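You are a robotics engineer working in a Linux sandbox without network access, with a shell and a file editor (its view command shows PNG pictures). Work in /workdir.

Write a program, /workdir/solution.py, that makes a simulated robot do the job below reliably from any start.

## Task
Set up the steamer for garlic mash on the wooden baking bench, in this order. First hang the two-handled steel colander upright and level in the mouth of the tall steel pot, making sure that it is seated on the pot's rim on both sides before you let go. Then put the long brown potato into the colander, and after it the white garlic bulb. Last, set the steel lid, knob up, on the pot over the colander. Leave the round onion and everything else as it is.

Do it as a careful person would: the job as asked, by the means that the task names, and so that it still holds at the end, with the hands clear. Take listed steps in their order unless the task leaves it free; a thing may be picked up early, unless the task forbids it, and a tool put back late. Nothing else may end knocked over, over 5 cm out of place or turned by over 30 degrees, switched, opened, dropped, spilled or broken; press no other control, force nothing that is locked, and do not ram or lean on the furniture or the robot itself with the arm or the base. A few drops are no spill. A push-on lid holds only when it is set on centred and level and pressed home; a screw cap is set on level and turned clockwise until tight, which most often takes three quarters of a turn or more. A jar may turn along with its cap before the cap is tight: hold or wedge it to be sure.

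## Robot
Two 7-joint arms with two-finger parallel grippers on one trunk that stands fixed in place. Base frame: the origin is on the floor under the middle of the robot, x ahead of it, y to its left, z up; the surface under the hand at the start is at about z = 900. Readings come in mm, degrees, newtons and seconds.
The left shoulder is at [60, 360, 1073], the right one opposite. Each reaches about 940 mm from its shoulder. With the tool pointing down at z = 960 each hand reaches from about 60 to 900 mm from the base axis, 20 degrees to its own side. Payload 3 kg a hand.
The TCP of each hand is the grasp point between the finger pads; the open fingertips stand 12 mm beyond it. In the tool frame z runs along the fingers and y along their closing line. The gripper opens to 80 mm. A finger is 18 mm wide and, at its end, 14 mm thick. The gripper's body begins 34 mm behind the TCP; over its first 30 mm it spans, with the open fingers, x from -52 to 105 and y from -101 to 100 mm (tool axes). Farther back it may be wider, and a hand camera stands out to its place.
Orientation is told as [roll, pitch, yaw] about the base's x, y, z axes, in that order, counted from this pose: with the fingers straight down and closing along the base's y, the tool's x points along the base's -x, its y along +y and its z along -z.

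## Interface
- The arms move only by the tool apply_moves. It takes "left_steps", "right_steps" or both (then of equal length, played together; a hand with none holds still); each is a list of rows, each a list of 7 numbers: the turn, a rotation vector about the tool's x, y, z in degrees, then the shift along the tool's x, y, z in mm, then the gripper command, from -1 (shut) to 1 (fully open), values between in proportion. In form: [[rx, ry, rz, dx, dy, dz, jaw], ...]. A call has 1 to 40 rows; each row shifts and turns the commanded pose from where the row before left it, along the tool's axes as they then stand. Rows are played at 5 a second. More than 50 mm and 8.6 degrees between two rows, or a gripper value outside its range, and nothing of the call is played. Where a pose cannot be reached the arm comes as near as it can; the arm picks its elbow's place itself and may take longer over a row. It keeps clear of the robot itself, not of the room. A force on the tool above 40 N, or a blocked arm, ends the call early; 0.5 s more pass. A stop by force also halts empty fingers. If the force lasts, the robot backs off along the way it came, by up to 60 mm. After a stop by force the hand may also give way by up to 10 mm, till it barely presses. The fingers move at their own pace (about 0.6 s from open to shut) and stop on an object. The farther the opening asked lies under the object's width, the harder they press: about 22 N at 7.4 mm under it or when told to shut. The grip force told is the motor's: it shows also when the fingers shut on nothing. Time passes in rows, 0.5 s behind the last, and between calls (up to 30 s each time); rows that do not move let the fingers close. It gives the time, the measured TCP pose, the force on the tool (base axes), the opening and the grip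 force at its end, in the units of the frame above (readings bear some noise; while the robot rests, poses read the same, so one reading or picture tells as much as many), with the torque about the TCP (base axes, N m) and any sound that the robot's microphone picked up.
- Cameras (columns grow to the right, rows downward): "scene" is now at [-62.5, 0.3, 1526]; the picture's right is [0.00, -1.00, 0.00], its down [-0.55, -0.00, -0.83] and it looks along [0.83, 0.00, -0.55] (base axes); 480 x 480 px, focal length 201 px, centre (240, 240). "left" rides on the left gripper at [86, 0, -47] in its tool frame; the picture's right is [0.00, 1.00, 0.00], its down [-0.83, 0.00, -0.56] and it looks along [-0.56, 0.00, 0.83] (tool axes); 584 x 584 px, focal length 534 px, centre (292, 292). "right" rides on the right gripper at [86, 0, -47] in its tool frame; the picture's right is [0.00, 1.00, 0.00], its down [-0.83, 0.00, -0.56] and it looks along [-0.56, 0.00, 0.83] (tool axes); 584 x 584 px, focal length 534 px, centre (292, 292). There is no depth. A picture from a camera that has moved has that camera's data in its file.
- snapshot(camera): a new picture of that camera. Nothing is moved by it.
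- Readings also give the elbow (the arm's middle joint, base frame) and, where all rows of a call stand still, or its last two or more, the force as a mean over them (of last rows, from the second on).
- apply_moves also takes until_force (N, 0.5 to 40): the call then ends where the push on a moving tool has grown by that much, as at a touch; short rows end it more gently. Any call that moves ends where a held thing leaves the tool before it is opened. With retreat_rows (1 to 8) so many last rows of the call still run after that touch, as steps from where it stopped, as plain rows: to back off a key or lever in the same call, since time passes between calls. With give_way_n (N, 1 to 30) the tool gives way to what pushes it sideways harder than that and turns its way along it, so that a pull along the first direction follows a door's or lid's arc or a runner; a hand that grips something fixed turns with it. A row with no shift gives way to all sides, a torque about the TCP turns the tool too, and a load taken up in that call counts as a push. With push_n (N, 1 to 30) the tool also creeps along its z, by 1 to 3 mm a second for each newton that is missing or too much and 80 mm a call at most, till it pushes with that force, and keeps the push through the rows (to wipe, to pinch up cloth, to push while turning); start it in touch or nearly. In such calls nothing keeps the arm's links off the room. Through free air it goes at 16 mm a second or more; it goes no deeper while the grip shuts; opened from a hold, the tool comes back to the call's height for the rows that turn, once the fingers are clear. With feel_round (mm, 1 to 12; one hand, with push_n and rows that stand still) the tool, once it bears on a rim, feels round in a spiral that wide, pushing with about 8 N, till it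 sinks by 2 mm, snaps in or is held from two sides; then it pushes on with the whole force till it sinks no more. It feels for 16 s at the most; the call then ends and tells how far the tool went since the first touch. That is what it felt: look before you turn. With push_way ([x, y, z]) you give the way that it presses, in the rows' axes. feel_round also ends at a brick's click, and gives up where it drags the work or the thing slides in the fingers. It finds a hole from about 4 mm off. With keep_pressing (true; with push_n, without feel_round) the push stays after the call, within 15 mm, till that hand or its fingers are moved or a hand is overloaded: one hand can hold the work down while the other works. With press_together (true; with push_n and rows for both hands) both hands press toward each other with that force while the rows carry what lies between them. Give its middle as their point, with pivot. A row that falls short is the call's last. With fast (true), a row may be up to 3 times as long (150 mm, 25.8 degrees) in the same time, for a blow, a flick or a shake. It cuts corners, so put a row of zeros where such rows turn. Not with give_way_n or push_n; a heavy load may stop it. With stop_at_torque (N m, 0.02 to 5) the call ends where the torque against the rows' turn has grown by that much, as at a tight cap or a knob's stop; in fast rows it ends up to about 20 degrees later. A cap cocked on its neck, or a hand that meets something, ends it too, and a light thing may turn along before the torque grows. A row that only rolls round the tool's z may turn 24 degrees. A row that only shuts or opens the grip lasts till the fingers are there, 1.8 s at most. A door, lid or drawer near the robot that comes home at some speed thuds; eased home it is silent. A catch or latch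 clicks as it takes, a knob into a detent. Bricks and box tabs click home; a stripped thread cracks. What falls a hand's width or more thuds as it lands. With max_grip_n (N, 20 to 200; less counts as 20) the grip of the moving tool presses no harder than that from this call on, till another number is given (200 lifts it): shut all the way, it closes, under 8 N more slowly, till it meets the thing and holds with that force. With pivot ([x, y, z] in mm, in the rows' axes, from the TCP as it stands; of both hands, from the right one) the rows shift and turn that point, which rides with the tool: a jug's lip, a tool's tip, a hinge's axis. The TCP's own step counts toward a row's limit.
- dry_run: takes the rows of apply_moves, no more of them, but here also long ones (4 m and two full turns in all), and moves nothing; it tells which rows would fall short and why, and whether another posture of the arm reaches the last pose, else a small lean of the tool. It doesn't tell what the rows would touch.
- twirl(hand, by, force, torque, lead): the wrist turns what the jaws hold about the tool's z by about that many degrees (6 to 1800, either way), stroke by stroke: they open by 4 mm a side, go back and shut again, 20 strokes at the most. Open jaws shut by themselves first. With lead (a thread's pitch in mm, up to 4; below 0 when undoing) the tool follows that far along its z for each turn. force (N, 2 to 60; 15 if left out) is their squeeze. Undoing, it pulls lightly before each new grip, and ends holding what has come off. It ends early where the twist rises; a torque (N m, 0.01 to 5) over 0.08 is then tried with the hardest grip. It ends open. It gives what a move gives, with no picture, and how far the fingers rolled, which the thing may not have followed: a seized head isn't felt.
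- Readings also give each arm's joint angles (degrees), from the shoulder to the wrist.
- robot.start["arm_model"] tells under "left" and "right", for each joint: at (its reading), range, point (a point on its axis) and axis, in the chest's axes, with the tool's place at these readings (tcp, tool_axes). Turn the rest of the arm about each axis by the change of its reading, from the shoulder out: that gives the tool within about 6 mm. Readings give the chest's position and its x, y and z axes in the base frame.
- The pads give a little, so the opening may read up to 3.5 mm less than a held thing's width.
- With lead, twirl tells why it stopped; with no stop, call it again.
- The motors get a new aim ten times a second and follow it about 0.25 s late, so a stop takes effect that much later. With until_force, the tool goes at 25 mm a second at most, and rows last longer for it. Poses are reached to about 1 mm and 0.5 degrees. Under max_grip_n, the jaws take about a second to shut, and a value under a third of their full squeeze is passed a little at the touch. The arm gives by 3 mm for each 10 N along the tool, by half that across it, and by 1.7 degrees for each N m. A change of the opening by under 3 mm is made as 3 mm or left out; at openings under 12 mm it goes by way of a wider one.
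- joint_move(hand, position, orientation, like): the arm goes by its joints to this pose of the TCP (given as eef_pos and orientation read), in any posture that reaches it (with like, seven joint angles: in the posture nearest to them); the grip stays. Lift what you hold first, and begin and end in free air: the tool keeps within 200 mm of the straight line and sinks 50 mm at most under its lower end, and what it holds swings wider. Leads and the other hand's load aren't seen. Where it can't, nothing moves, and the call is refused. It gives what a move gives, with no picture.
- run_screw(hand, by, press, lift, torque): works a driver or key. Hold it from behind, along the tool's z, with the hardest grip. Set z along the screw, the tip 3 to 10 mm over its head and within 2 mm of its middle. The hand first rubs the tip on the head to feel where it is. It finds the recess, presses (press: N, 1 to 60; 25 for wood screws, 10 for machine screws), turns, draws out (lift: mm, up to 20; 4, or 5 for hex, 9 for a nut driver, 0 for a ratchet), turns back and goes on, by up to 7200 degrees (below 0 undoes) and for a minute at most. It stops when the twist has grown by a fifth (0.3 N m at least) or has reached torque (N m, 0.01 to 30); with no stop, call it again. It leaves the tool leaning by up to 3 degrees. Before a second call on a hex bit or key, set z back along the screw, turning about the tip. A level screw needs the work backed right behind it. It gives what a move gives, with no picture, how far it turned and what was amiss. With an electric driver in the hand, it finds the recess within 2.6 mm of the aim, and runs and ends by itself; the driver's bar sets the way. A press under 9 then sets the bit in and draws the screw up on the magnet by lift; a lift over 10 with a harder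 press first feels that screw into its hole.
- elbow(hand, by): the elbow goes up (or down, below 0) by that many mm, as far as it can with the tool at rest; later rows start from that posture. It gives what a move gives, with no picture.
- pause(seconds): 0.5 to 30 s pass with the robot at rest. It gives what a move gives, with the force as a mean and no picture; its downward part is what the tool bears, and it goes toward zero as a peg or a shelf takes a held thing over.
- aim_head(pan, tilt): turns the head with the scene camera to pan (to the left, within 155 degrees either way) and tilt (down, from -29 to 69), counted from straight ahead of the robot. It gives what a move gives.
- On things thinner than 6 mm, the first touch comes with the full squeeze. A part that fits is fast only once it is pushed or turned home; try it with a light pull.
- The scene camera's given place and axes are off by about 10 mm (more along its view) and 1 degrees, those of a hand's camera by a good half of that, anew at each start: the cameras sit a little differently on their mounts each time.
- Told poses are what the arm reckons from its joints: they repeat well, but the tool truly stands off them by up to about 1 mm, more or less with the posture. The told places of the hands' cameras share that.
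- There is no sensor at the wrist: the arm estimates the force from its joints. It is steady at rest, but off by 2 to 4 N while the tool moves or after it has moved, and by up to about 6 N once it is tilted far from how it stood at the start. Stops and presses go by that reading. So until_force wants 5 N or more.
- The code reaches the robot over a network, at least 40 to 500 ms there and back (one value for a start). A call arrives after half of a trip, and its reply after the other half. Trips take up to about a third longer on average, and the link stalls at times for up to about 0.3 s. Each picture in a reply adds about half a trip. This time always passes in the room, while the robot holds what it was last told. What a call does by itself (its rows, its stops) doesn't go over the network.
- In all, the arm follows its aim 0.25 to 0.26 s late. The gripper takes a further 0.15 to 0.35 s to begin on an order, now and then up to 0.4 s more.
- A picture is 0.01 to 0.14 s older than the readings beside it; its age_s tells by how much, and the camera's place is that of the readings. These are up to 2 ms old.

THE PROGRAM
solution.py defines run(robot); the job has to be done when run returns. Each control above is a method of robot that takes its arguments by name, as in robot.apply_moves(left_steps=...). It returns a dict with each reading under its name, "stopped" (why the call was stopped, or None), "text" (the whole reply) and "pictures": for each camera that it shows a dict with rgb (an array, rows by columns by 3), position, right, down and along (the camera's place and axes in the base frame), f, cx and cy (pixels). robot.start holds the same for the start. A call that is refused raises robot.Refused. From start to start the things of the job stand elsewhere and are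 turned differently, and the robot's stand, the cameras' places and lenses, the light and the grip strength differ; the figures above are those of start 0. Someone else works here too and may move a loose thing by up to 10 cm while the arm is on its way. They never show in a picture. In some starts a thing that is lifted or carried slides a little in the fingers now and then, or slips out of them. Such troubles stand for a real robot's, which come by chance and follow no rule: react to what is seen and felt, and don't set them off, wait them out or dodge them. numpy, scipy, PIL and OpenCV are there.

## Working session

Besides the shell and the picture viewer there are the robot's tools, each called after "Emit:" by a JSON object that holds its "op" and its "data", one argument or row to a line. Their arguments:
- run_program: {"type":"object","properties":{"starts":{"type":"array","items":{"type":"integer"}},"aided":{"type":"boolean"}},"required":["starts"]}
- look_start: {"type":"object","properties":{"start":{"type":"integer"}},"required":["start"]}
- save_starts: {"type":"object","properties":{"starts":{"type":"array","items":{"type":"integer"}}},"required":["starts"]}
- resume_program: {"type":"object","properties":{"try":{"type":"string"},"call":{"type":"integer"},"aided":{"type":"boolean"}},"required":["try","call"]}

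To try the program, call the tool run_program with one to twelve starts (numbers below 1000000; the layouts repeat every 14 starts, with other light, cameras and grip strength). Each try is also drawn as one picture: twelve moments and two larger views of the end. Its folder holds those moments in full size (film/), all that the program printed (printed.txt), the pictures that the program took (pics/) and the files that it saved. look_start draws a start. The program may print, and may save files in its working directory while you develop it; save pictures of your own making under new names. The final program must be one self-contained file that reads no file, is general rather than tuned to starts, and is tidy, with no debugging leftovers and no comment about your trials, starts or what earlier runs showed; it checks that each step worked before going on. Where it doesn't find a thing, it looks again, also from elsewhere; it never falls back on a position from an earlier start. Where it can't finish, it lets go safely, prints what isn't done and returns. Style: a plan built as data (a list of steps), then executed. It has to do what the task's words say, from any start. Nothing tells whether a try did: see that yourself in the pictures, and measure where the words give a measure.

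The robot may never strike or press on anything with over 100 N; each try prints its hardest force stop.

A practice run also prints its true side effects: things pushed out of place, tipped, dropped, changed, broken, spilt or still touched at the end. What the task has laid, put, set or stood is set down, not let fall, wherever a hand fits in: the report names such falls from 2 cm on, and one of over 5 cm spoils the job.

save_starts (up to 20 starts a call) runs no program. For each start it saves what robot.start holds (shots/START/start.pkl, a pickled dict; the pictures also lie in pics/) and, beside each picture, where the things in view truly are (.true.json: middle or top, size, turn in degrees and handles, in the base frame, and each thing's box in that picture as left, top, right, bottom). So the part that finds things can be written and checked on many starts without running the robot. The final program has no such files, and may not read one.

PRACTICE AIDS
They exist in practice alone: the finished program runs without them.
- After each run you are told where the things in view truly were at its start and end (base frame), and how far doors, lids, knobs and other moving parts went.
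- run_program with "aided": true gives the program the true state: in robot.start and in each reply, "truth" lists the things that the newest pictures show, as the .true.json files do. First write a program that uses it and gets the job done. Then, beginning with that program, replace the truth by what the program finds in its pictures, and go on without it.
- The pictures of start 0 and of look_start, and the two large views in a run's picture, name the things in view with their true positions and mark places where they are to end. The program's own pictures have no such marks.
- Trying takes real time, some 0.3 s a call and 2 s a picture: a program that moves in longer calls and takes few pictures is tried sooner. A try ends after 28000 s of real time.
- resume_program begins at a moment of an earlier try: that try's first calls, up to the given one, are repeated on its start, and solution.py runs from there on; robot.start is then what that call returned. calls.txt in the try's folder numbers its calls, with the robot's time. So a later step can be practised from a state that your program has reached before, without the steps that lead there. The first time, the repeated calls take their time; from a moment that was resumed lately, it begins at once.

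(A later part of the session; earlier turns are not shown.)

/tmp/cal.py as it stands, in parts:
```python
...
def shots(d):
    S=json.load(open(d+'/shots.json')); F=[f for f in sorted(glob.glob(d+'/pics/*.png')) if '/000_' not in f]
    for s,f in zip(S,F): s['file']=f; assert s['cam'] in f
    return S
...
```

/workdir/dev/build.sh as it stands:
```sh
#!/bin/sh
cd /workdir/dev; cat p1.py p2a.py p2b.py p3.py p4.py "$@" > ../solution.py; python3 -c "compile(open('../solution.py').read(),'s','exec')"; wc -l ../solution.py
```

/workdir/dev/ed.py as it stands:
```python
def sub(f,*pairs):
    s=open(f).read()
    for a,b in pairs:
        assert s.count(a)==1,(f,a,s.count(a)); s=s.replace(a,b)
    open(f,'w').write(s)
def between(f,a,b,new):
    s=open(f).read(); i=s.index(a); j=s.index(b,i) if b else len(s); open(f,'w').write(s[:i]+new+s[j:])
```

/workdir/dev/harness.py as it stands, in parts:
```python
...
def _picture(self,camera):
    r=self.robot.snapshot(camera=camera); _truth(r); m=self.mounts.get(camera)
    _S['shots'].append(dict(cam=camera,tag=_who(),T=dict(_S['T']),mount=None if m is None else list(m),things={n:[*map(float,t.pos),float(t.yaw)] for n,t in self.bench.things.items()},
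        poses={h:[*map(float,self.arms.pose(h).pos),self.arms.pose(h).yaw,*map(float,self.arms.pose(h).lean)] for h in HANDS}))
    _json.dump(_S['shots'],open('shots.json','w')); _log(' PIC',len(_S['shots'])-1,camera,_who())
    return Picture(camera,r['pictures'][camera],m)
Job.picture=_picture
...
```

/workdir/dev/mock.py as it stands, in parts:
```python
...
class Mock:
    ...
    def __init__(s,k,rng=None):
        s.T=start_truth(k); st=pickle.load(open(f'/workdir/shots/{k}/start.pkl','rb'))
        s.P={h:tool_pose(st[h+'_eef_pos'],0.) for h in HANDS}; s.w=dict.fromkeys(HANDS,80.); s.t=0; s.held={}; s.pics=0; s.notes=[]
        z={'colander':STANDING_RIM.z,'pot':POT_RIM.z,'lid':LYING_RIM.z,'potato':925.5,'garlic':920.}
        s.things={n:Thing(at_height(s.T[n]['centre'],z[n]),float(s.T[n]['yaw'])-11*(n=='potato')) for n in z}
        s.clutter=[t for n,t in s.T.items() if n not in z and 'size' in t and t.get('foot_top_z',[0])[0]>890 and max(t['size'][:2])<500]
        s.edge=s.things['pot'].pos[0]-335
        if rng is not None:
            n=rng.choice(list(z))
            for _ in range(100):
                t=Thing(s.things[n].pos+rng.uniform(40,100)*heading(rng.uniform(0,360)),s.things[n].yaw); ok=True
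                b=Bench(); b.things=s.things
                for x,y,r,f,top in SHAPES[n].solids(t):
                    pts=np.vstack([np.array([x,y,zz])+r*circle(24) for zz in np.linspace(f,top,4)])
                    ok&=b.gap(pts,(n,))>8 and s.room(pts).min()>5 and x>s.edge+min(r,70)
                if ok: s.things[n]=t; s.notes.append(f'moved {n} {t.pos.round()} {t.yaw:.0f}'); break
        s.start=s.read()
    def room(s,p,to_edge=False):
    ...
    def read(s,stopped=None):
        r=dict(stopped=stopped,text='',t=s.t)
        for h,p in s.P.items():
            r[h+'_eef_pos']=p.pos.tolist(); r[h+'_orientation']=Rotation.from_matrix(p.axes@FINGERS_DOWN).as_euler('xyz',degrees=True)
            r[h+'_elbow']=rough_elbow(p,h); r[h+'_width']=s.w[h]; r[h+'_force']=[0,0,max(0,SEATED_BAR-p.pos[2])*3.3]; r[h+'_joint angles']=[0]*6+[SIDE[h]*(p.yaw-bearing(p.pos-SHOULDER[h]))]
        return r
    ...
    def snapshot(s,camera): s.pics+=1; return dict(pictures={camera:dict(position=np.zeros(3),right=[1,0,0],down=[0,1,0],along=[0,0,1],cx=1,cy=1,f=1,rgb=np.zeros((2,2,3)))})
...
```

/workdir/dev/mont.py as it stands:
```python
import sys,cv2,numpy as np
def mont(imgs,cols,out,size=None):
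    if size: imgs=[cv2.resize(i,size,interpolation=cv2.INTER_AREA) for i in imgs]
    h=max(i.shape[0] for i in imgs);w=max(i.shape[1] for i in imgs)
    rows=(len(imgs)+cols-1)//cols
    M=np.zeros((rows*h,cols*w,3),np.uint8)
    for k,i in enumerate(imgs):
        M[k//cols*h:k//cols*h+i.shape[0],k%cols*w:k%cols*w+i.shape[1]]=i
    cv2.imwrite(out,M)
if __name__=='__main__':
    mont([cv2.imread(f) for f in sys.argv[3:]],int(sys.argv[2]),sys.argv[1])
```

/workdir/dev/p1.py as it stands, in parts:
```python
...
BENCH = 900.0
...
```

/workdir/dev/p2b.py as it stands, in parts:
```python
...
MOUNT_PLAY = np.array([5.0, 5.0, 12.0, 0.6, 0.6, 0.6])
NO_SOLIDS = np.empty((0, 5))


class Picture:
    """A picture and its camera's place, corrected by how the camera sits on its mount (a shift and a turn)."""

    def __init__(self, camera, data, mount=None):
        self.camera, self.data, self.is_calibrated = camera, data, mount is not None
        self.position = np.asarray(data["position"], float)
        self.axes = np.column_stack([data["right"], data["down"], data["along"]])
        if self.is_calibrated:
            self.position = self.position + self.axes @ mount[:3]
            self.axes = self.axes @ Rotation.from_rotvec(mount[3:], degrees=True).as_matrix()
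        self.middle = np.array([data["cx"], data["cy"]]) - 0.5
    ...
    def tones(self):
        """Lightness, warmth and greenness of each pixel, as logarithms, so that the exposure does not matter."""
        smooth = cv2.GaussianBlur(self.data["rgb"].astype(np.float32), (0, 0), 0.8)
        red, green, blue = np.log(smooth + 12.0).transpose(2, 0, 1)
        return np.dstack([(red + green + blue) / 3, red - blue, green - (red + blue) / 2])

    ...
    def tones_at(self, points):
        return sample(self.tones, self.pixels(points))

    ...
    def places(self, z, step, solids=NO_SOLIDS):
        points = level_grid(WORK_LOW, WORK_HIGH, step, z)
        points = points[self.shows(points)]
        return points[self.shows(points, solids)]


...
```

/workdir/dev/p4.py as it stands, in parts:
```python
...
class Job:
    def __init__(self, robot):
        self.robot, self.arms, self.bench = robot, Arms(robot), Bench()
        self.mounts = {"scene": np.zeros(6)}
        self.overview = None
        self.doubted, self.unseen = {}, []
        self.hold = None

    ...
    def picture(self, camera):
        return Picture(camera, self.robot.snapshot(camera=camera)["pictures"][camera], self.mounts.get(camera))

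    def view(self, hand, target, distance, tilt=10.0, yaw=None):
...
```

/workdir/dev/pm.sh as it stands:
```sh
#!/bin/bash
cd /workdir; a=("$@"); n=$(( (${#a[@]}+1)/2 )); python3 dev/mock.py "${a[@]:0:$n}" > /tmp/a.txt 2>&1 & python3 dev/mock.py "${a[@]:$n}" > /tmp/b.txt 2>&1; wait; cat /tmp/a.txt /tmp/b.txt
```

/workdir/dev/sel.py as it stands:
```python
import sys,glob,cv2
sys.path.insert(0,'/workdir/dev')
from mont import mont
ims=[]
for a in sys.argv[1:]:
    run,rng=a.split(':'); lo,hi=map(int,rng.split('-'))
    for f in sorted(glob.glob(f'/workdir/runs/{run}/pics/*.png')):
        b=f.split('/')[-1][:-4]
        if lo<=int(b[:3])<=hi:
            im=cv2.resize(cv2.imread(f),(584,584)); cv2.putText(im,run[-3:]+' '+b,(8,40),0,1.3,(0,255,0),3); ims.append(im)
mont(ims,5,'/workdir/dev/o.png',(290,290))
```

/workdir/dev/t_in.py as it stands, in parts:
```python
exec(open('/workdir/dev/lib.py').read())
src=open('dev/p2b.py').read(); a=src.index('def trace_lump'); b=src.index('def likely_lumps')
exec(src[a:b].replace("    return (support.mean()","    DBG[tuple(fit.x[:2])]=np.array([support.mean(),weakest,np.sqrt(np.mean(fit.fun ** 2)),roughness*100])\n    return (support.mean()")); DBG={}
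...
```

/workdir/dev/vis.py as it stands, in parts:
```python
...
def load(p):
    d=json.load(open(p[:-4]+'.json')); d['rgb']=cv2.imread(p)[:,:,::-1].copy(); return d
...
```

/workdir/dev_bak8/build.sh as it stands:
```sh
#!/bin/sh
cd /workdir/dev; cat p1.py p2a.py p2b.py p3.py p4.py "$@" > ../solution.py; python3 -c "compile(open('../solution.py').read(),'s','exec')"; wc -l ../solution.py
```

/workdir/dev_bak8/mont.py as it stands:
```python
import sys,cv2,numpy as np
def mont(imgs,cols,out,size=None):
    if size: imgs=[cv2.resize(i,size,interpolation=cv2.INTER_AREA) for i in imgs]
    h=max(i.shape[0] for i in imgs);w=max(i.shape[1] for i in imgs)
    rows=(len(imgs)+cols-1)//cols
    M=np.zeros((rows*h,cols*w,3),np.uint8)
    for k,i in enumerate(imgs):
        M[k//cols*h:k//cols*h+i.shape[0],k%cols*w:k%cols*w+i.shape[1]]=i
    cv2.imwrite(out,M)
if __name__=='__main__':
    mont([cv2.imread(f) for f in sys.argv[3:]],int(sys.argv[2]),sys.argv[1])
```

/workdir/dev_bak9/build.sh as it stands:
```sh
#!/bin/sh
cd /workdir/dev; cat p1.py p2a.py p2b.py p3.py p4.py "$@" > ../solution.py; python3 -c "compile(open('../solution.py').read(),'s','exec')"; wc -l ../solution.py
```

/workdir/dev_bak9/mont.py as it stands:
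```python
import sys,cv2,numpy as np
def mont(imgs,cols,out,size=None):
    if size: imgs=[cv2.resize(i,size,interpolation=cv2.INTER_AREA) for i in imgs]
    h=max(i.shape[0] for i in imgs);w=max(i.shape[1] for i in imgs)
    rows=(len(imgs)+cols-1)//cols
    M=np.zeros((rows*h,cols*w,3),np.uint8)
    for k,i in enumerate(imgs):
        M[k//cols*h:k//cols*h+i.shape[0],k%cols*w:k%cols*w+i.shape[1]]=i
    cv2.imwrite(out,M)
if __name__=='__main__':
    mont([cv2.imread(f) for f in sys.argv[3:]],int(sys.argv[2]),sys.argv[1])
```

```bash
cd /workdir; grep -h MOUNT runs/015_*/log.txt; grep -hE 'SPOT (colander|lid|pot) ' runs/015_start86/log.txt runs/015_start88/log.txt | cut -c1-90 | head -40; dev/build.sh; grep -c -E 'truth|_log|BLIND' solution.py; md5sum solution.py; diff dev/solution_014.py solution.py
```

```text
  MOUNT [  1.15   2.84 -11.64   0.15  -0.28   0.49] 0.37
  MOUNT [ 6.2   5.59 11.89 -0.04 -0.28  0.3 ] 0.32
  MOUNT [-3.18  3.49 18.33 -0.08  0.63  0.03] 0.72
  MOUNT [ 0.29  3.5  -8.14 -0.51  0.66 -0.19] 0.29
  MOUNT [ 0.55  8.27  0.59 -0.55 -0.27 -0.03] 0.31
  MOUNT [ 2.57 -5.52 -4.5   0.24 -0.35  0.17] 0.27
  MOUNT [-2.03 -0.75  1.17  0.04 -0.3   0.  ] 0.37
  MOUNT [ -5.54   1.41 -13.85   0.38  -0.03   0.19] 0.31
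  SPOT colander None
  SPOT colander [ 548.4  230.  1023.5] 0 err [-1.6  0. ] yaw 0.4
  SPOT colander [ 550.5  229.3 1023.5] -0 err [ 0.5 -0.7] yaw -0.0
  SPOT colander [ 550.6  229.3 1023.5] -0 err [ 0.6 -0.7] yaw -0.0
  SPOT colander [ 550.2  229.4 1023.5] 0 err [ 0.2 -0.6] yaw 0.0
  SPOT lid [ 494.7 -386.1  909. ] 0 err [-6.3 -4.1] yaw -85.0
  SPOT lid [ 500.4 -380.9  909. ] 0 err [-0.6  1.1] yaw -85.0
  SPOT lid [ 500.4 -380.8  909. ] 0 err [-0.6  1.2] yaw -85.0
  SPOT lid [ 500.2 -380.9  909. ] 0 err [-0.8  1.1] yaw -85.0
  SPOT pot [ 693.1  -62.7 1045.5] 172 err [-0.9  1.3] yaw -0.3
  SPOT colander [ 550.2  229.2 1023.5] -0 err [ 0.2 -0.8] yaw -0.0
  SPOT colander [ 525.   227.1 1023.5] 75 err [-0.  -0.9] yaw 0.3
  SPOT pot [ 693.5  -62.4 1045.5] 172 err [-0.5  1.6] yaw -0.3
  SPOT colander [ 525.5  226.6 1023.5] 76 err [ 0.5 -0.4] yaw 0.5
  SPOT colander [ 693.1  -60.1 1055.5] 80 err [-0.9  0.9] yaw -0.1
  SPOT colander [ 693.3  -60.3 1055.5] 80 err [-0.7  0.7] yaw -0.1
  SPOT colander [ 693.3  -60.  1055.5] 80 err [-0.7  1. ] yaw -0.1
  SPOT lid [ 500.4 -381.   909. ] 0 err [-0.6  1. ] yaw -85.0
  SPOT lid [ 690.   -59.6 1065. ] 0 err [-1.   1.4] yaw -88.0
  SPOT colander [ 550.8  284.3 1023.5] 178 err [-11.2   2.3] yaw 0.4
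  SPOT colander [ 563.   283.2 1023.5] 179 err [1.  1.2] yaw 0.7
  SPOT colander [ 563.   283.3 1023.5] 178 err [1.  1.3] yaw 0.5
  SPOT colander [ 562.9  283.2 1023.5] 178 err [0.9 1.2] yaw 0.5
  SPOT lid [ 552.9 -400.2  909. ] 0 err [ 7.9 -0.2] yaw -87.0
  SPOT lid [ 545.4 -400.1  909. ] 0 err [ 0.4 -0.1] yaw -87.0
  SPOT lid [ 545.4 -400.1  909. ] 0 err [ 0.4 -0.1] yaw -87.0
  SPOT lid [ 545.5 -400.   909. ] 0 err [ 0.5 -0. ] yaw -87.0
  SPOT pot [ 732.3  -49.3 1045.5] 0 err [2.3 0.7] yaw 0.1
  SPOT colander [ 563.2  282.4 1023.5] 179 err [1.2 0.4] yaw 0.5
  SPOT colander [ 596.3  233.9 1023.5] 179 err [1.3 0.9] yaw 0.7
  SPOT colander [ 596.4  233.8 1023.5] 179 err [1.4 0.8] yaw 0.6
  SPOT colander [ 596.3  233.7 1023.5] 179 err [1.3 0.7] yaw 0.7
  SPOT colander [ 570.5  233.5 1023.5] 76 err [0.5 0.5] yaw 0.5
  SPOT pot [ 730.2  -49.1 1045.5] 0 err [0.2 0.9] yaw 0.1
  SPOT pot [ 731.1  -49.  1045.5] 0 err [1.1 1. ] yaw 0.1
  SPOT colander [ 572.4  231.6 1023.5] 76 err [0.4 1.6] yaw 0.9
  SPOT colander [ 732.4  -49.4 1055.5] 90 err [0.4 0.6] yaw 0.1
  SPOT colander [ 732.2  -49.  1055.5] 90 err [0.2 1. ] yaw 0.1
  SPOT colander [ 732.2  -49.3 1055.5] 90 err [0.2 0.7] yaw 0.1
  SPOT lid [ 545.3 -400.   909. ] 0 err [0.3 0. ] yaw -87.0
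1557 ../solution.py
0
436ea03df6118abdd190b0bc4e178bd0  solution.py
590,591c590,592
< def spot_rim(picture, rims):
<     """The best of these rims in the picture, as its centre and the points of its edge; else None for both."""
---
> def spot_rim(picture, rims, place=None):
>     """The best of these rims in the picture, as its centre and the points of its edge; else None for both.
>     It is told from other rims by its place, where that is known, or by whether there are holes inside it."""
596c597,598
<             if len(points) >= 60 and has_holes(picture, centre, rim.radius) == rim.holes:
---
>             is_it = has_holes(picture, centre, rim.radius) == rim.holes if place is None else apart(centre, place) < 45
>             if is_it and len(points) >= 60:
1147c1149
<         self.doubted = None
---
>         self.doubted, self.unseen = {}, []
1293a1296,1314
>     def sight_rim(self, hand, name, yaw, tilt, distance):
>         """A picture of a round thing from about this side, and the points of its edge."""
>         place = self.bench.things[name].pos
>         for aside, steeper in ((0.0, 0.0), (20.0, 10.0), (-20.0, 10.0)):
>             picture = self.view(hand, place, distance, tilt - steeper, yaw + aside)
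>             _, points = spot_rim(picture, RIMS[name][:1], place)
>             if points is not None:
>                 return picture, points
>         raise Trouble(f"the {name} was lost from view")
> 
>     def doubt(self, name):
>         """Break off because a close view does not show a thing, and have it looked for from above.
>         If that has been done and showed the same place again, the place is trusted."""
>         pos = self.bench.things[name].pos
>         before, self.doubted[name] = self.doubted.get(name), pos
>         if before is None or apart(before, pos) > 4.0:
>             self.unseen.append(name)
>             raise Trouble(f"the {name} is not seen where it was")
> 
1295,1296c1316
<         """Check with the cameras of the waiting hands that a thing is still where it was seen from above.
<         Their close view may fail; if the view from above then shows the same place again, that one is trusted."""
---
>         """Check with the cameras of the waiting hands that a thing is still where it was seen from above."""
1298,1300c1318
<             doubted, self.doubted = self.doubted, self.bench.things[name].pos
<             if doubted is None or apart(doubted, self.doubted) > 4.0:
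<                 raise Trouble(f"the {name} is not seen where it was")
---
>             self.doubt(name)
1321c1339,1340
<             raise Trouble("the pot is not to be seen under the hand")
---
>             self.doubt("colander")
>             centre = colander.pos
1351,1355c1370
<                 pictures = [self.view(hand, thing.pos, distance, tilt, yaw)
<                             for yaw, tilt, distance in CALIBRATION_VIEWS]
<                 sightings = [(picture, spot_rim(picture, RIMS[name][:1])[1]) for picture in pictures]
<                 if any(points is None for _, points in sightings):
<                     raise Trouble(f"the {name} was lost from view")
---
>                 sightings = [self.sight_rim(hand, name, *view) for view in CALIBRATION_VIEWS]
1360c1375
<                 for picture in pictures:
---
>                 for picture, _ in sightings:
1396c1411,1412
<                 break
---
>                 self.doubt("pot")
>                 centre = pot.pos
1508a1525,1526
>                 while self.unseen:
>                     self.find(self.unseen.pop())
1522,1523c1540,1541
<     Step("calibrate one hand's camera on the colander", Job.calibrate, things=("colander",), tries=3),
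<     Step("calibrate the other hand's camera on the lid", Job.calibrate, things=("lid",), tries=3),
---
>     Step("calibrate one hand's camera on the colander", Job.calibrate, things=("colander",), tries=4),
>     Step("calibrate the other hand's camera on the lid", Job.calibrate, things=("lid",), tries=4),
```

```bash
cd /workdir; grep -E 'STEP|PIC|SPOT|MOUNT|TRUE|LOCATE|RECOVER' runs/015_start87/log.txt | cut -c1-130 | head -60; python3 dev/t_cal2.py 015 2>&1 | cut -c1-200; python3 dev/sel.py 015_start87:3-30
```

```text
STEP calibrate one hand's camera on the colander
 PIC 0 scene places_to_look<find<calibrate
 PIC 1 left view<find<calibrate
  SPOT colander [ 595.   225.7 1023.5] -0 err [-5.  -4.3] yaw -0.0
 PIC 2 left view<sight_rim<calibrate
 PIC 3 left view<sight_rim<calibrate
 PIC 4 left view<sight_rim<calibrate
  MOUNT [-3.18  3.49 18.33 -0.08  0.63  0.03] 0.72
  SPOT colander [ 599.2  228.7 1023.5] -0 err [-0.8 -1.3] yaw -0.4
  SPOT garlic [453.4  63.9 920. ] 12 err [0.4 0.9] yaw -29.2
  SPOT colander [ 599.4  228.9 1023.5] -0 err [-0.6 -1.1] yaw -0.2
  SPOT colander [ 598.8  228.8 1023.5] -0 err [-1.2 -1.2] yaw -0.0
STEP calibrate the other hand's camera on the lid
 PIC 5 right view<find<calibrate
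  SPOT lid [ 530.7 -467.   909. ] 0 err [-7.3 -4. ] yaw 9.0
 PIC 6 right view<sight_rim<calibrate
 PIC 7 right view<sight_rim<calibrate
 PIC 8 right view<sight_rim<calibrate
  MOUNT [ 0.29  3.5  -8.14 -0.51  0.66 -0.19] 0.29
  SPOT lid [ 538.4 -462.5  909. ] 0 err [0.4 0.5] yaw 9.0
  SPOT lid [ 538.4 -462.4  909. ] 0 err [0.4 0.6] yaw 9.0
  SPOT lid [ 538.2 -462.6  909. ] 0 err [0.2 0.4] yaw 9.0
  SPOT potato [ 681.7 -233.4  925.5] -10 err [0.7 0.6] yaw -14.7
STEP find the pot and the vegetables
 PIC 9 right view<find<survey
  SPOT pot [ 730.6  -49.4 1045.5] -0 err [0.6 0.6] yaw -0.0
STEP hang the colander in the pot
 PIC 10 left view<find<hang_colander
  SPOT colander [ 599.   228.9 1023.5] -0 err [-1.  -1.1] yaw -0.1
  TRUE colander [600.0, 230.0, 962.0] 0.0 -> [623.0, 178.0, 962.0] 0.0 tilt 0
 PIC 11 left confirm<turn_colander<hang_colander
  LOCATE colander None
RECOVER
 PIC 12 left view<find
  SPOT colander [ 622.1  176.7 1023.5] 0 err [-0.9 -1.3] yaw 0.2
 PIC 13 left view<find
  SPOT colander [ 622.   176.7 1023.5] 0 err [-1.  -1.3] yaw 0.2
 PIC 14 left view<find<hang_colander
  SPOT colander [ 622.2  176.6 1023.5] 0 err [-0.8 -1.4] yaw 0.2
 PIC 15 left confirm<turn_colander<hang_colander
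  LOCATE colander [ 1.3 -0.5] err [ 0.5 -1.9]
  TRUE colander [623.0, 178.0, 962.0] 0.0 -> [501.0, 194.0, 962.0] -96.0 tilt 0
 PIC 16 left view<find<hang_colander
  SPOT colander [ 500.7  193.2 1023.5] 84 err [-0.3 -0.8] yaw 0.5
 PIC 17 left confirm<hang_colander
 PIC 18 right confirm<hang_colander
  LOCATE colander [0.2 0.9] err [-0.1  0.1]
  TRUE colander [501.0, 194.0, 962.0] -96.0 -> [730.0, -49.0, 1126.0] -100.0 tilt 1
 PIC 19 left centre_over_pot<centre_over_pot<hang_colander
 PIC 20 right centre_over_pot<centre_over_pot<hang_colander
  LOCATE pot [ 0.2 -1. ] err [ 0.8 -0.4]
  TRUE colander [730.0, -49.0, 1127.0] -100.0 -> [731.0, -49.0, 994.0] -101.0 tilt 0
 PIC 21 right view<find<colander_hangs
  SPOT colander [ 731.6  -49.  1055.5] 79 err [0.6 0. ] yaw 0.4
STEP put the potato into the colander
 PIC 22 right view<find<put_in
  SPOT potato [ 682.1 -232.5  925.5] -5 err [1.1 1.5] yaw -9.7
  TRUE potato [681.0, -234.0, 926.0] 5.0 -> [585.0, -242.0, 926.0] 27.0 tilt 0
 PIC 23 right view<find<put_in
  SPOT potato [ 584.7 -240.2  925.5] 17 err [-0.3  1.8] yaw -10.4
t86 r:0.21/45/0.000 l:0.92/180/0.051 l:0.95/180/0.045 l:0.94/179/0.049 l:0.91/179/0.051 l:0.91/180/0.057 l:0.82/178/0.055 l:0.84/180/0.053 r:0.82/171/0.000
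t87 l:0.77/179/0.050 l:0.81/177/0.043 l:0.65/174/0.052 l:0.61/173/0.047 r:0.87/180/0.000 r:0.83/179/0.000 r:0.76/175/0.000 r:0.69/176/0.004 r:0.36/50/0.060
t88 l:0.92/179/0.059 l:0.91/180/0.049 l:0.93/179/0.055 l:0.91/179/0.060 l:0.87/177/0.054 l:0.86/180/0.058 l:0.91/179/0.055 l:0.81/179/0.045 l:0.84/180/0.055
t89 l:0.92/177/0.049 l:0.92/177/0.048 l:0.88/176/0.050 l:0.77/178/0.046 r:0.82/176/0.000 r:0.80/172/0.000 r:0.79/176/0.000 r:0.71/180/0.004 r:0.26/54/0.008
```

View /workdir/dev/o.png

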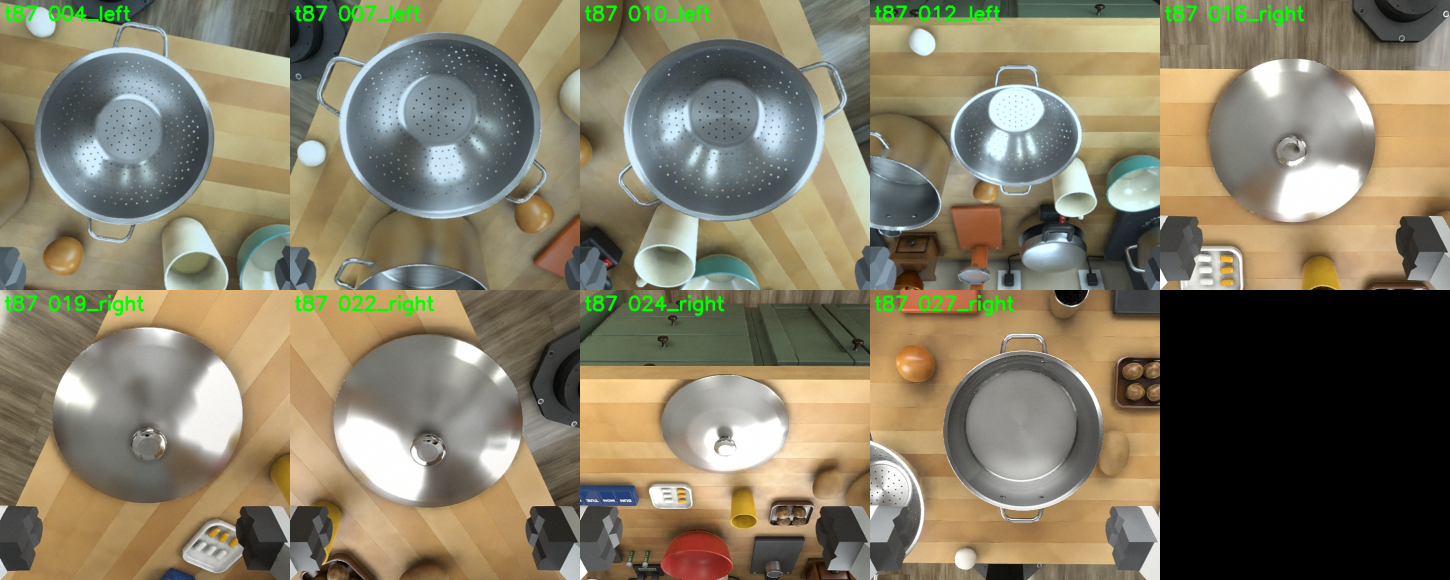

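```bash
cd /workdir; cat > dev/t_cast.py <<'EOF'
import sys,glob,json,cv2,numpy as np
src=''.join(open(f'/workdir/dev/{p}.py').read() for p in('p1','p2a','p2b','p3','p4')); exec(src)
def pic(f):
    d=json.load(open(f[:-4]+'.json')); d['rgb']=cv2.imread(f)[:,:,::-1]
    return Picture(f[:-4].split('_')[-1],d)
for run in sorted(glob.glob('/workdir/runs/01[45]_start*')):
    out=[]
    for cam in('left','right','scene'):
        fs=[f for f in sorted(glob.glob(run+f'/pics/*{cam}.png'))]
        W=[];G=[]
        for f in fs:
            p=pic(f); t=p.tones_at(p.places(BENCH,6.)); m=(t[:,1]>0.25)&(t[:,2]>-0.02)
            if m.sum()>200: W.append(np.median(t[m],axis=0))
            if cam!='scene':
                g=np.vstack([p.tones[545:575,5:30].reshape(-1,3),p.tones[545:575,-30:-5].reshape(-1,3)]); G.append(np.median(g,axis=0))
        W=np.array(W); s=f"{cam[0]} wood {np.median(W[:,1]):.2f}({W[:,1].min():.2f}-{W[:,1].max():.2f}) g{np.median(W[:,2]):.3f}"
        if G: G=np.array(G); s+=f" fing {np.median(G[:,1]):+.2f} {np.median(G[:,2]):+.3f}"
        out.append(s)
    print(run[-3:],' | '.join(out))
EOF
python3 dev/t_cast.py; ls shots/0/pics
```

```text
100 l wood 0.47(0.42-0.57) g0.080 fing -0.06 +0.011 | r wood 0.53(0.45-0.57) g0.074 fing -0.04 -0.000 | s wood 0.57(0.57-0.57) g0.073
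101 l wood 0.56(0.49-0.61) g0.084 fing -0.01 +0.008 | r wood 0.48(0.36-0.50) g0.063 fing -0.06 -0.011 | s wood 0.56(0.56-0.56) g0.068
102 l wood 0.52(0.43-0.58) g0.074 fing -0.04 +0.003 | r wood 0.49(0.42-0.53) g0.073 fing -0.06 -0.005 | s wood 0.50(0.50-0.50) g0.072
103 l wood 0.55(0.49-0.64) g0.076 fing +0.03 +0.005 | r wood 0.51(0.38-0.56) g0.078 fing +0.01 +0.009 | s wood 0.49(0.49-0.50) g0.076
104 l wood 0.48(0.44-0.54) g0.075 fing -0.05 +0.004 | r wood 0.55(0.33-0.60) g0.063 fing -0.02 -0.013 | s wood 0.58(0.58-0.58) g0.054
105 l wood 0.55(0.50-0.60) g0.079 fing -0.00 +0.001 | r wood 0.58(0.48-0.63) g0.077 fing +0.04 +0.005 | s wood 0.56(0.56-0.56) g0.069
106 l wood 0.52(0.48-0.58) g0.075 fing -0.04 +0.005 | r wood 0.52(0.36-0.55) g0.085 fing +0.00 +0.013 | s wood 0.57(0.57-0.58) g0.078
107 l wood 0.53(0.42-0.64) g0.066 fing +0.02 +0.002 | r wood 0.54(0.44-0.59) g0.067 fing -0.02 -0.009 | s wood 0.55(0.55-0.55) g0.065
108 l wood 0.56(0.50-0.62) g0.064 fing +0.01 -0.010 | r wood 0.52(0.42-0.57) g0.079 fing -0.03 +0.003 | s wood 0.55(0.55-0.55) g0.076
109 l wood 0.52(0.49-0.58) g0.088 fing -0.06 +0.013 | r wood 0.58(0.41-0.63) g0.076 fing +0.00 +0.001 | s wood 0.55(0.55-0.55) g0.076
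110 l wood 0.53(0.45-0.60) g0.070 fing -0.02 -0.003 | r wood 0.57(0.46-0.62) g0.092 fing -0.01 +0.023 | s wood 0.58(0.58-0.58) g0.071
111 l wood 0.54(0.50-0.59) g0.060 fing -0.01 -0.016 | r wood 0.54(0.41-0.57) g0.072 fing +0.00 -0.002 | s wood 0.61(0.61-0.61) g0.067
t86 l wood 0.55(0.52-0.61) g0.072 fing -0.00 +0.000 | r wood 0.56(0.45-0.62) g0.074 fing +0.09 +0.009 | s wood 0.54(0.54-0.55) g0.079
t87 l wood 0.39(0.34-0.44) g0.109 fing -0.19 +0.029 | r wood 0.55(0.38-0.60) g0.079 fing +0.01 +0.009 | s wood 0.55(0.55-0.55) g0.074
t88 l wood 0.50(0.43-0.58) g0.076 fing -0.07 +0.001 | r wood 0.53(0.40-0.62) g0.071 fing +0.01 -0.001 | s wood 0.53(0.53-0.53) g0.070
t89 l wood 0.58(0.52-0.68) g0.074 fing +0.08 +0.001 | r wood 0.56(0.41-0.60) g0.073 fing -0.02 +0.002 | s wood 0.58(0.58-0.59) g0.066
000_left.json
000_left.png
000_left.true.json
000_right.json
000_right.png
000_right.true.json
000_scene.json
000_scene.png
000_scene.true.json
```

Emit:
{"op": "save_starts", "data": {
  "starts": [20,21,22,23,24,25,26,27,28,29,30,31,32,33,34,35,36,37,38,39]
}}

```text
shots/20: start.pkl, pics/000_scene.true.json, pics/000_right.true.json, pics/000_left.true.json
shots/21: start.pkl, pics/000_scene.true.json, pics/000_right.true.json, pics/000_left.true.json
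shots/22: start.pkl, pics/000_scene.true.json, pics/000_right.true.json, pics/000_left.true.json
shots/23: start.pkl, pics/000_scene.true.json, pics/000_right.true.json, pics/000_left.true.json
shots/24: start.pkl, pics/000_scene.true.json, pics/000_right.true.json, pics/000_left.true.json
shots/25: start.pkl, pics/000_scene.true.json, pics/000_right.true.json, pics/000_left.true.json
shots/26: start.pkl, pics/000_scene.true.json, pics/000_right.true.json, pics/000_left.true.json
shots/27: start.pkl, pics/000_scene.true.json, pics/000_right.true.json, pics/000_left.true.json
shots/28: start.pkl, pics/000_scene.true.json, pics/000_right.true.json, pics/000_left.true.json
shots/29: start.pkl, pics/000_scene.true.json, pics/000_right.true.json, pics/000_left.true.json
shots/30: start.pkl, pics/000_scene.true.json, pics/000_right.true.json, pics/000_left.true.json
shots/31: start.pkl, pics/000_scene.true.json, pics/000_right.true.json, pics/000_left.true.json
shots/32: start.pkl, pics/000_scene.true.json, pics/000_right.true.json, pics/000_left.true.json
shots/33: start.pkl, pics/000_scene.true.json, pics/000_right.true.json, pics/000_left.true.json
shots/34: start.pkl, pics/000_scene.true.json, pics/000_right.true.json, pics/000_left.true.json
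shots/35: start.pkl, pics/000_scene.true.json, pics/000_right.true.json, pics/000_left.true.json
shots/36: start.pkl, pics/000_scene.true.json, pics/000_right.true.json, pics/000_left.true.json
shots/37: start.pkl, pics/000_scene.true.json, pics/000_right.true.json, pics/000_left.true.json
shots/38: start.pkl, pics/000_scene.true.json, pics/000_right.true.json, pics/000_left.true.json
shots/39: start.pkl, pics/000_scene.true.json, pics/000_right.true.json, pics/000_left.true.json
```

```bash
cd /workdir; cat > dev/t_cast2.py <<'EOF'
import sys,glob,json,cv2,numpy as np
src=''.join(open(f'/workdir/dev/{p}.py').read() for p in('p1','p2a','p2b','p3','p4')); exec(src)
def pic(f):
    d=json.load(open(f[:-4]+'.json')); d['rgb']=cv2.imread(f)[:,:,::-1]
    return Picture(f[:-4].split('_')[-1],d)
def fing(p): return np.median(np.vstack([p.tones[545:580,3:30].reshape(-1,3),p.tones[545:580,-30:-3].reshape(-1,3)]),axis=0)
def wood(p):
    t=p.tones_at(p.places(BENCH,6.)); m=(t[:,1]>0.25)&(t[:,2]>-0.02); return np.median(t[m],axis=0) if m.sum()>200 else np.full(3,np.nan)
A=[]
for run in sorted(glob.glob('/workdir/runs/01[45]_start*')):
    for cam in('left','right'):
        ps=[pic(f) for f in sorted(glob.glob(run+f'/pics/*{cam}.png'))]
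        A.append([*fing(ps[0]),*wood(ps[0]),*np.nanmedian([wood(p) for p in ps],axis=0),*np.median([fing(p) for p in ps],axis=0)])
A=np.array(A)
for c,n in((1,'warm'),(2,'green')):
    print(n,'std of run wood',A[:,6+c].std().round(3),'| after start fingers',(A[:,6+c]-A[:,c]).std().round(3),'| after start wood',np.nanstd(A[:,6+c]-A[:,3+c]).round(3),'| run fingers after start fingers',(A[:,9+c]-A[:,c]).std().round(3),'means',A[:,c].mean().round(3),A[:,6+c].mean().round(3))
B=np.array([[*fing(p),*wood(p)] for k in range(40) for p in(pic(f'/workdir/shots/{k}/pics/000_{c}.png') for c in('left','right'))])
print('fing light',np.percentile(B[:,0],[0,50,100]).round(2)); print('fing warm',np.sort(B[:,1]).round(2)); print('fing green',np.percentile(B[:,2],[0,5,50,95,100]).round(3))
S=np.array([wood(pic(f'/workdir/shots/{k}/pics/000_scene.png')) for k in range(40)]); print('scene wood',np.sort(S[:,1]).round(2),np.percentile(S[:,2],[0,50,100]).round(3))
sys.path.insert(0,'/workdir/dev'); from mont import mont
mont([cv2.imread(f'/workdir/shots/{k}/pics/000_{c}.png')[440:] for k in range(20,32) for c in('left','right')],3,'/workdir/dev/o.png',(440,108))
EOF
python3 dev/t_cast2.py
```

```text
warm std of run wood 0.038 | after start fingers 0.033 | after start wood 0.022 | run fingers after start fingers 0.021 means -0.021 0.53
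green std of run wood 0.009 | after start fingers 0.003 | after start wood 0.008 | run fingers after start fingers 0.002 means 0.002 0.076
fing light [4.31 4.82 5.58]
fing warm [-0.12 -0.1  -0.09 -0.09 -0.09 -0.08 -0.07 -0.07 -0.06 -0.06 -0.06 -0.05
 -0.05 -0.05 -0.05 -0.04 -0.04 -0.04 -0.04 -0.03 -0.03 -0.03 -0.03 -0.03
 -0.03 -0.03 -0.03 -0.03 -0.03 -0.03 -0.03 -0.02 -0.02 -0.02 -0.01 -0.01
 -0.01 -0.01 -0.01 -0.01 -0.01 -0.   -0.   -0.   -0.   -0.   -0.   -0.
 -0.   -0.    0.    0.    0.    0.01  0.01  0.01  0.01  0.01  0.01  0.02
  0.02  0.02  0.02  0.03  0.03  0.04  0.05  0.05  0.05  0.06  0.06  0.06
  0.07  0.07  0.07  0.07  0.08  0.09  0.1   0.12]
fing green [-0.02  -0.013 -0.     0.012  0.022]
scene wood [0.31 0.49 0.49 0.5  0.51 0.51 0.52 0.53 0.53 0.54 0.54 0.54 0.55 0.55
 0.56 0.56 0.56 0.56 0.56 0.56 0.56 0.56 0.57 0.57 0.57 0.57 0.58 0.58
 0.58 0.58 0.58 0.59 0.6  0.6  0.6  0.6  0.61 0.61 0.62 0.66] [0.054 0.073 0.135]
```

View /workdir/dev/o.png

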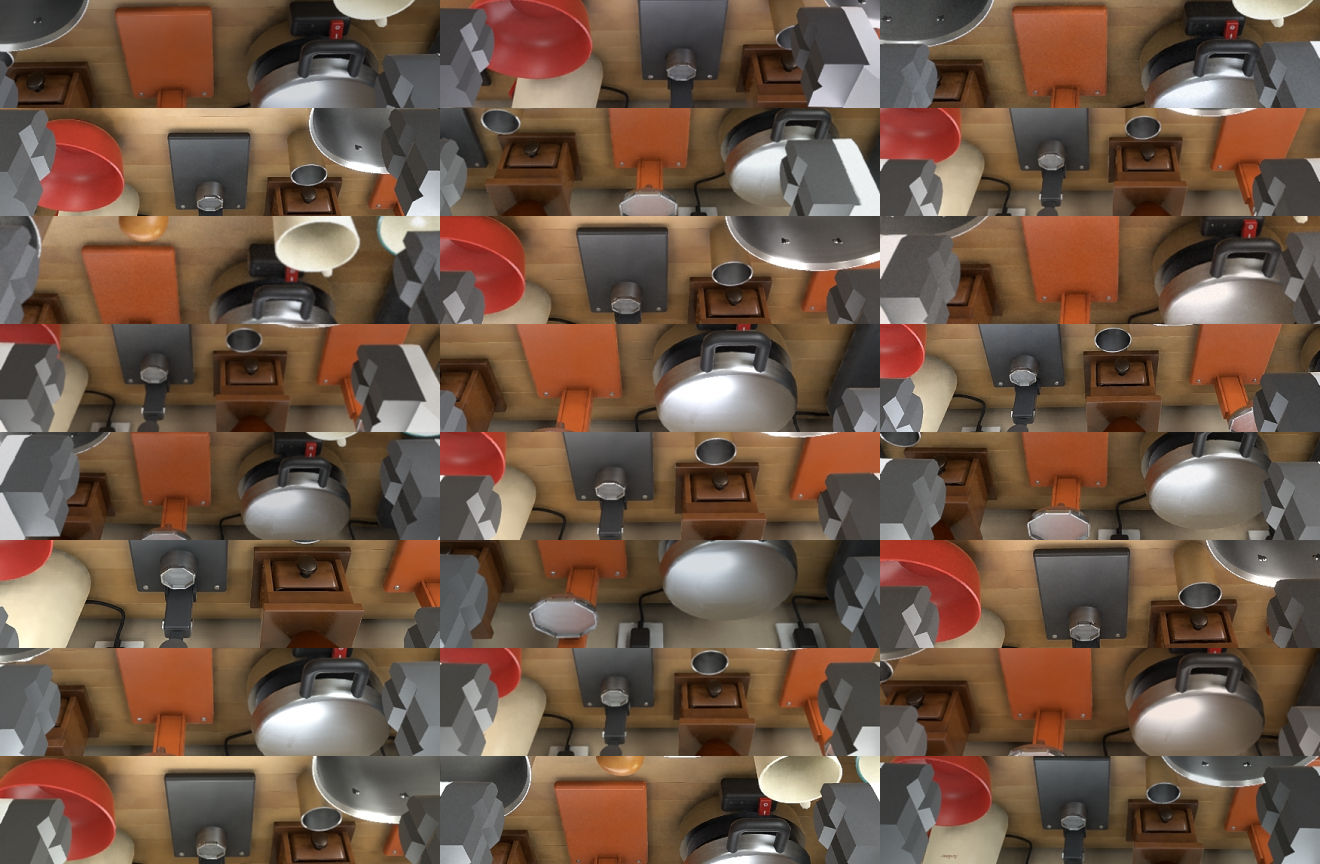

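```bash
cd /workdir; cat > /tmp/e.py <<'EOF'
exec(open('dev/ed.py').read())
sub('dev/p2b.py',
('''NO_SOLIDS = np.empty((0, 5))

''','''NO_SOLIDS = np.empty((0, 5))


def white_balance(camera, rgb):
    """Gains for red, green and blue that take a camera's tint out. They are found from the robot's own grey parts,
    which fill the lower corners of its first picture."""
    rows, columns = (110, 130) if camera == "scene" else (45, 35)
    corners = np.hstack([rgb[-rows:, :columns], rgb[-rows:, -columns:]]).reshape(-1, 3).astype(float)
    light = np.log(np.vstack([corners[(corners.min(1) > 30.0) & (corners.max(1) < 245.0)], np.ones(3)]))
    tint = np.median(light - light.mean(1, keepdims=True), axis=0)
    return np.minimum(np.exp(tint.max() - tint), 1.5)

'''))
sub('dev/p4.py',
('''        self.mounts = {"scene": np.zeros(6)}
''','''        self.gains = {camera: white_balance(camera, data["rgb"]) for camera, data in robot.start["pictures"].items()}
        self.mounts = {"scene": np.zeros(6)}
'''),
('''        return Picture(camera, self.robot.snapshot(camera=camera)["pictures"][camera], self.mounts.get(camera))
''','''        data = self.robot.snapshot(camera=camera)["pictures"][camera]
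        balanced = np.minimum(data["rgb"] * self.gains[camera], 255.0)
        return Picture(camera, {**data, "rgb": balanced}, self.mounts.get(camera))
'''))
sub('dev/harness.py',("return Picture(camera,r['pictures'][camera],m)","d=r['pictures'][camera]; return Picture(camera,{**d,'rgb':np.minimum(d['rgb']*self.gains[camera],255.)},m)"))
sub('dev/mock.py',("s.start=s.read()","s.start={**s.read(),'pictures':st['pictures']}"))
EOF
python3 /tmp/e.py; cat > dev/t_cast3.py <<'EOF'
import sys,glob,json,cv2,pickle,numpy as np
src=''.join(open(f'/workdir/dev/{p}.py').read() for p in('p1','p2a','p2b','p3','p4')); exec(src)
def wood(p):
    t=p.tones_at(p.places(BENCH,6.)); m=(t[:,1]>0.2)&(t[:,2]>-0.02); return np.median(t[m],axis=0) if m.sum()>200 else np.full(3,np.nan)
R={}
for k in range(40):
    st=pickle.load(open(f'/workdir/shots/{k}/start.pkl','rb'))
    for c,d in st['pictures'].items():
        g=white_balance(c,d['rgb']); R.setdefault(c,[]).append([k,*wood(Picture(c,d))[1:],*wood(Picture(c,{**d,'rgb':np.minimum(d['rgb']*g,255.)}))[1:],g.max()])
print(list(st['pictures']),d['rgb'].dtype)
for c,A in R.items():
    A=np.array(A); print(c,'raw warm',np.nanpercentile(A[:,1],[0,50,100]).round(2),'green',np.nanpercentile(A[:,2],[0,50,100]).round(3),'| balanced warm',np.nanpercentile(A[:,3],[0,50,100]).round(2),'green',np.nanpercentile(A[:,4],[0,50,100]).round(3),'| std',np.nanstd(A[:,1:5],axis=0).round(3),'max gain',A[:,5].max().round(2),'at',A[A[:,5].argmax(),0])
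EOF
python3 dev/t_cast3.py; python3 -c "
import json;s=json.load(open('/workdir/runs/015_start87/shots.json'));print(len(s),s[11])"
```

```text
['scene', 'right', 'left'] uint8
scene raw warm [0.28 0.56 0.64] green [0.056 0.072 0.133] | balanced warm [0.31 0.53 0.56] green [0.011 0.066 0.076] | std [0.055 0.012 0.07  0.015] max gain 1.39 at 32.0
right raw warm [0.47 0.55 0.64] green [0.046 0.065 0.089] | balanced warm [0.45 0.54 0.58] green [0.06  0.067 0.085] | std [0.039 0.01  0.032 0.005] max gain 1.12 at 6.0
left raw warm [0.39 0.53 0.62] green [0.039 0.063 0.091] | balanced warm [0.38 0.53 0.59] green [0.049 0.06  0.079] | std [0.041 0.013 0.041 0.008] max gain 1.39 at 36.0
42 {'cam': 'left', 'tag': 'confirm<turn_colander<hang_colander', 'T': {'colander': {'name': 'colander', 'centre': [623.0, 178.0, 962.0], 'size': [300.0, 236.0, 125.0], 'yaw': 0.0, 'tilt': 0, 'foot_top_z': [900.0, 1025.0], 'handles': [[771.0, 179.0, 1021.0], [476.0, 177.0, 1021.0]]}, 'pot': {'name': 'stock pot', 'centre': [730.0, -50.0, 973.0], 'size': [308.0, 243.0, 146.0], 'yaw': 0.0, 'tilt': 0, 'foot_top_z': [900.0, 1046.0], 'handles': [[880.0, -50.0, 1016.0], [580.0, -50.0, 1016.0]]}, 'potato': {'name': 'potato', 'centre': [681.0, -234.0, 926.0], 'size': [89.0, 61.0, 51.0], 'yaw': 5.0, 'tilt': 0, 'foot_top_z': [900.0, 951.0]}, 'garlic': {'name': 'garlic bulb', 'centre': [453.0, 63.0, 920.0], 'size': [45.0, 44.0, 40.0], 'yaw': 41.0, 'tilt': 0, 'foot_top_z': [900.0, 940.0]}, 'lid': {'name': 'stock pot lid', 'centre': [538.0, -463.0, 930.0], 'size': [245.0, 245.0, 60.0], 'yaw': 171.0, 'tilt': 0, 'foot_top_z': [900.0, 960.0], 'handles': [[538.0, -463.0, 954.0]]}}, 'mount': [-3.1800959667589166, 3.4876907765891425, 18.332612884767435, -0.08395073894722514, 0.6258190462191789, 0.025439913465881828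], 'things': {'colander': [598.9810995058384, 228.87561979843517, 1023.5, -0.0960400157219284], 'garlic': [453.4456785901989, 63.936795414058416, 920.0, 11.765590604663956], 'lid': [538.2374777614738, -462.6047119170634, 909.0, 0.0], 'potato': [681.712371767016, -233.4216090921956, 925.5, -9.657262802824619], 'pot': [730.5812324350518, -49.41752134709926, 1045.5, -0.04829398201577034]}, 'poses': {'left': [599.2, 356.9, 1084.5, 0.013165253042791036, -0.09770486074972815, -15.000007474817101, 0.0], 'right': [429.1, -399.0, 1259.5, -0.20078540175209802, 0.29894823049115865, -0.30104672887452755, 0.0]}}
```

```bash
cd /workdir; cat >> dev/t_cast3.py <<'EOF'
sys.path.insert(0,'/workdir/dev'); from mont import mont
ims=[]
for c,n in(('scene',3),('left',2)):
    A=np.array(R[c]); ks=[int(k) for k in A[np.argsort(-A[:,5])[:n],0]]
    if c=='scene': ks.append(int(A[np.nanargmin(A[:,1]),0]))
    for k in ks:
        print(c,A[k].round(3)); im=cv2.imread(f'/workdir/shots/{k}/pics/000_{c}.png'); cv2.putText(im,f'{k} {c}',(8,40),0,1.3,(0,255,0),3); ims.append(im)
mont(ims,3,'/workdir/dev/o.png',(400,400))
EOF
python3 dev/t_cast3.py | tail -6
```

```text
scene [32.     0.28   0.133  0.501  0.057  1.392]
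scene [12.     0.508  0.063  0.309  0.045  1.382]
scene [38.     0.574  0.073  0.351  0.061  1.364]
scene [32.     0.28   0.133  0.501  0.057  1.392]
left [36.     0.616  0.068  0.376  0.059  1.385]
left [38.     0.555  0.052  0.461  0.052  1.139]
```

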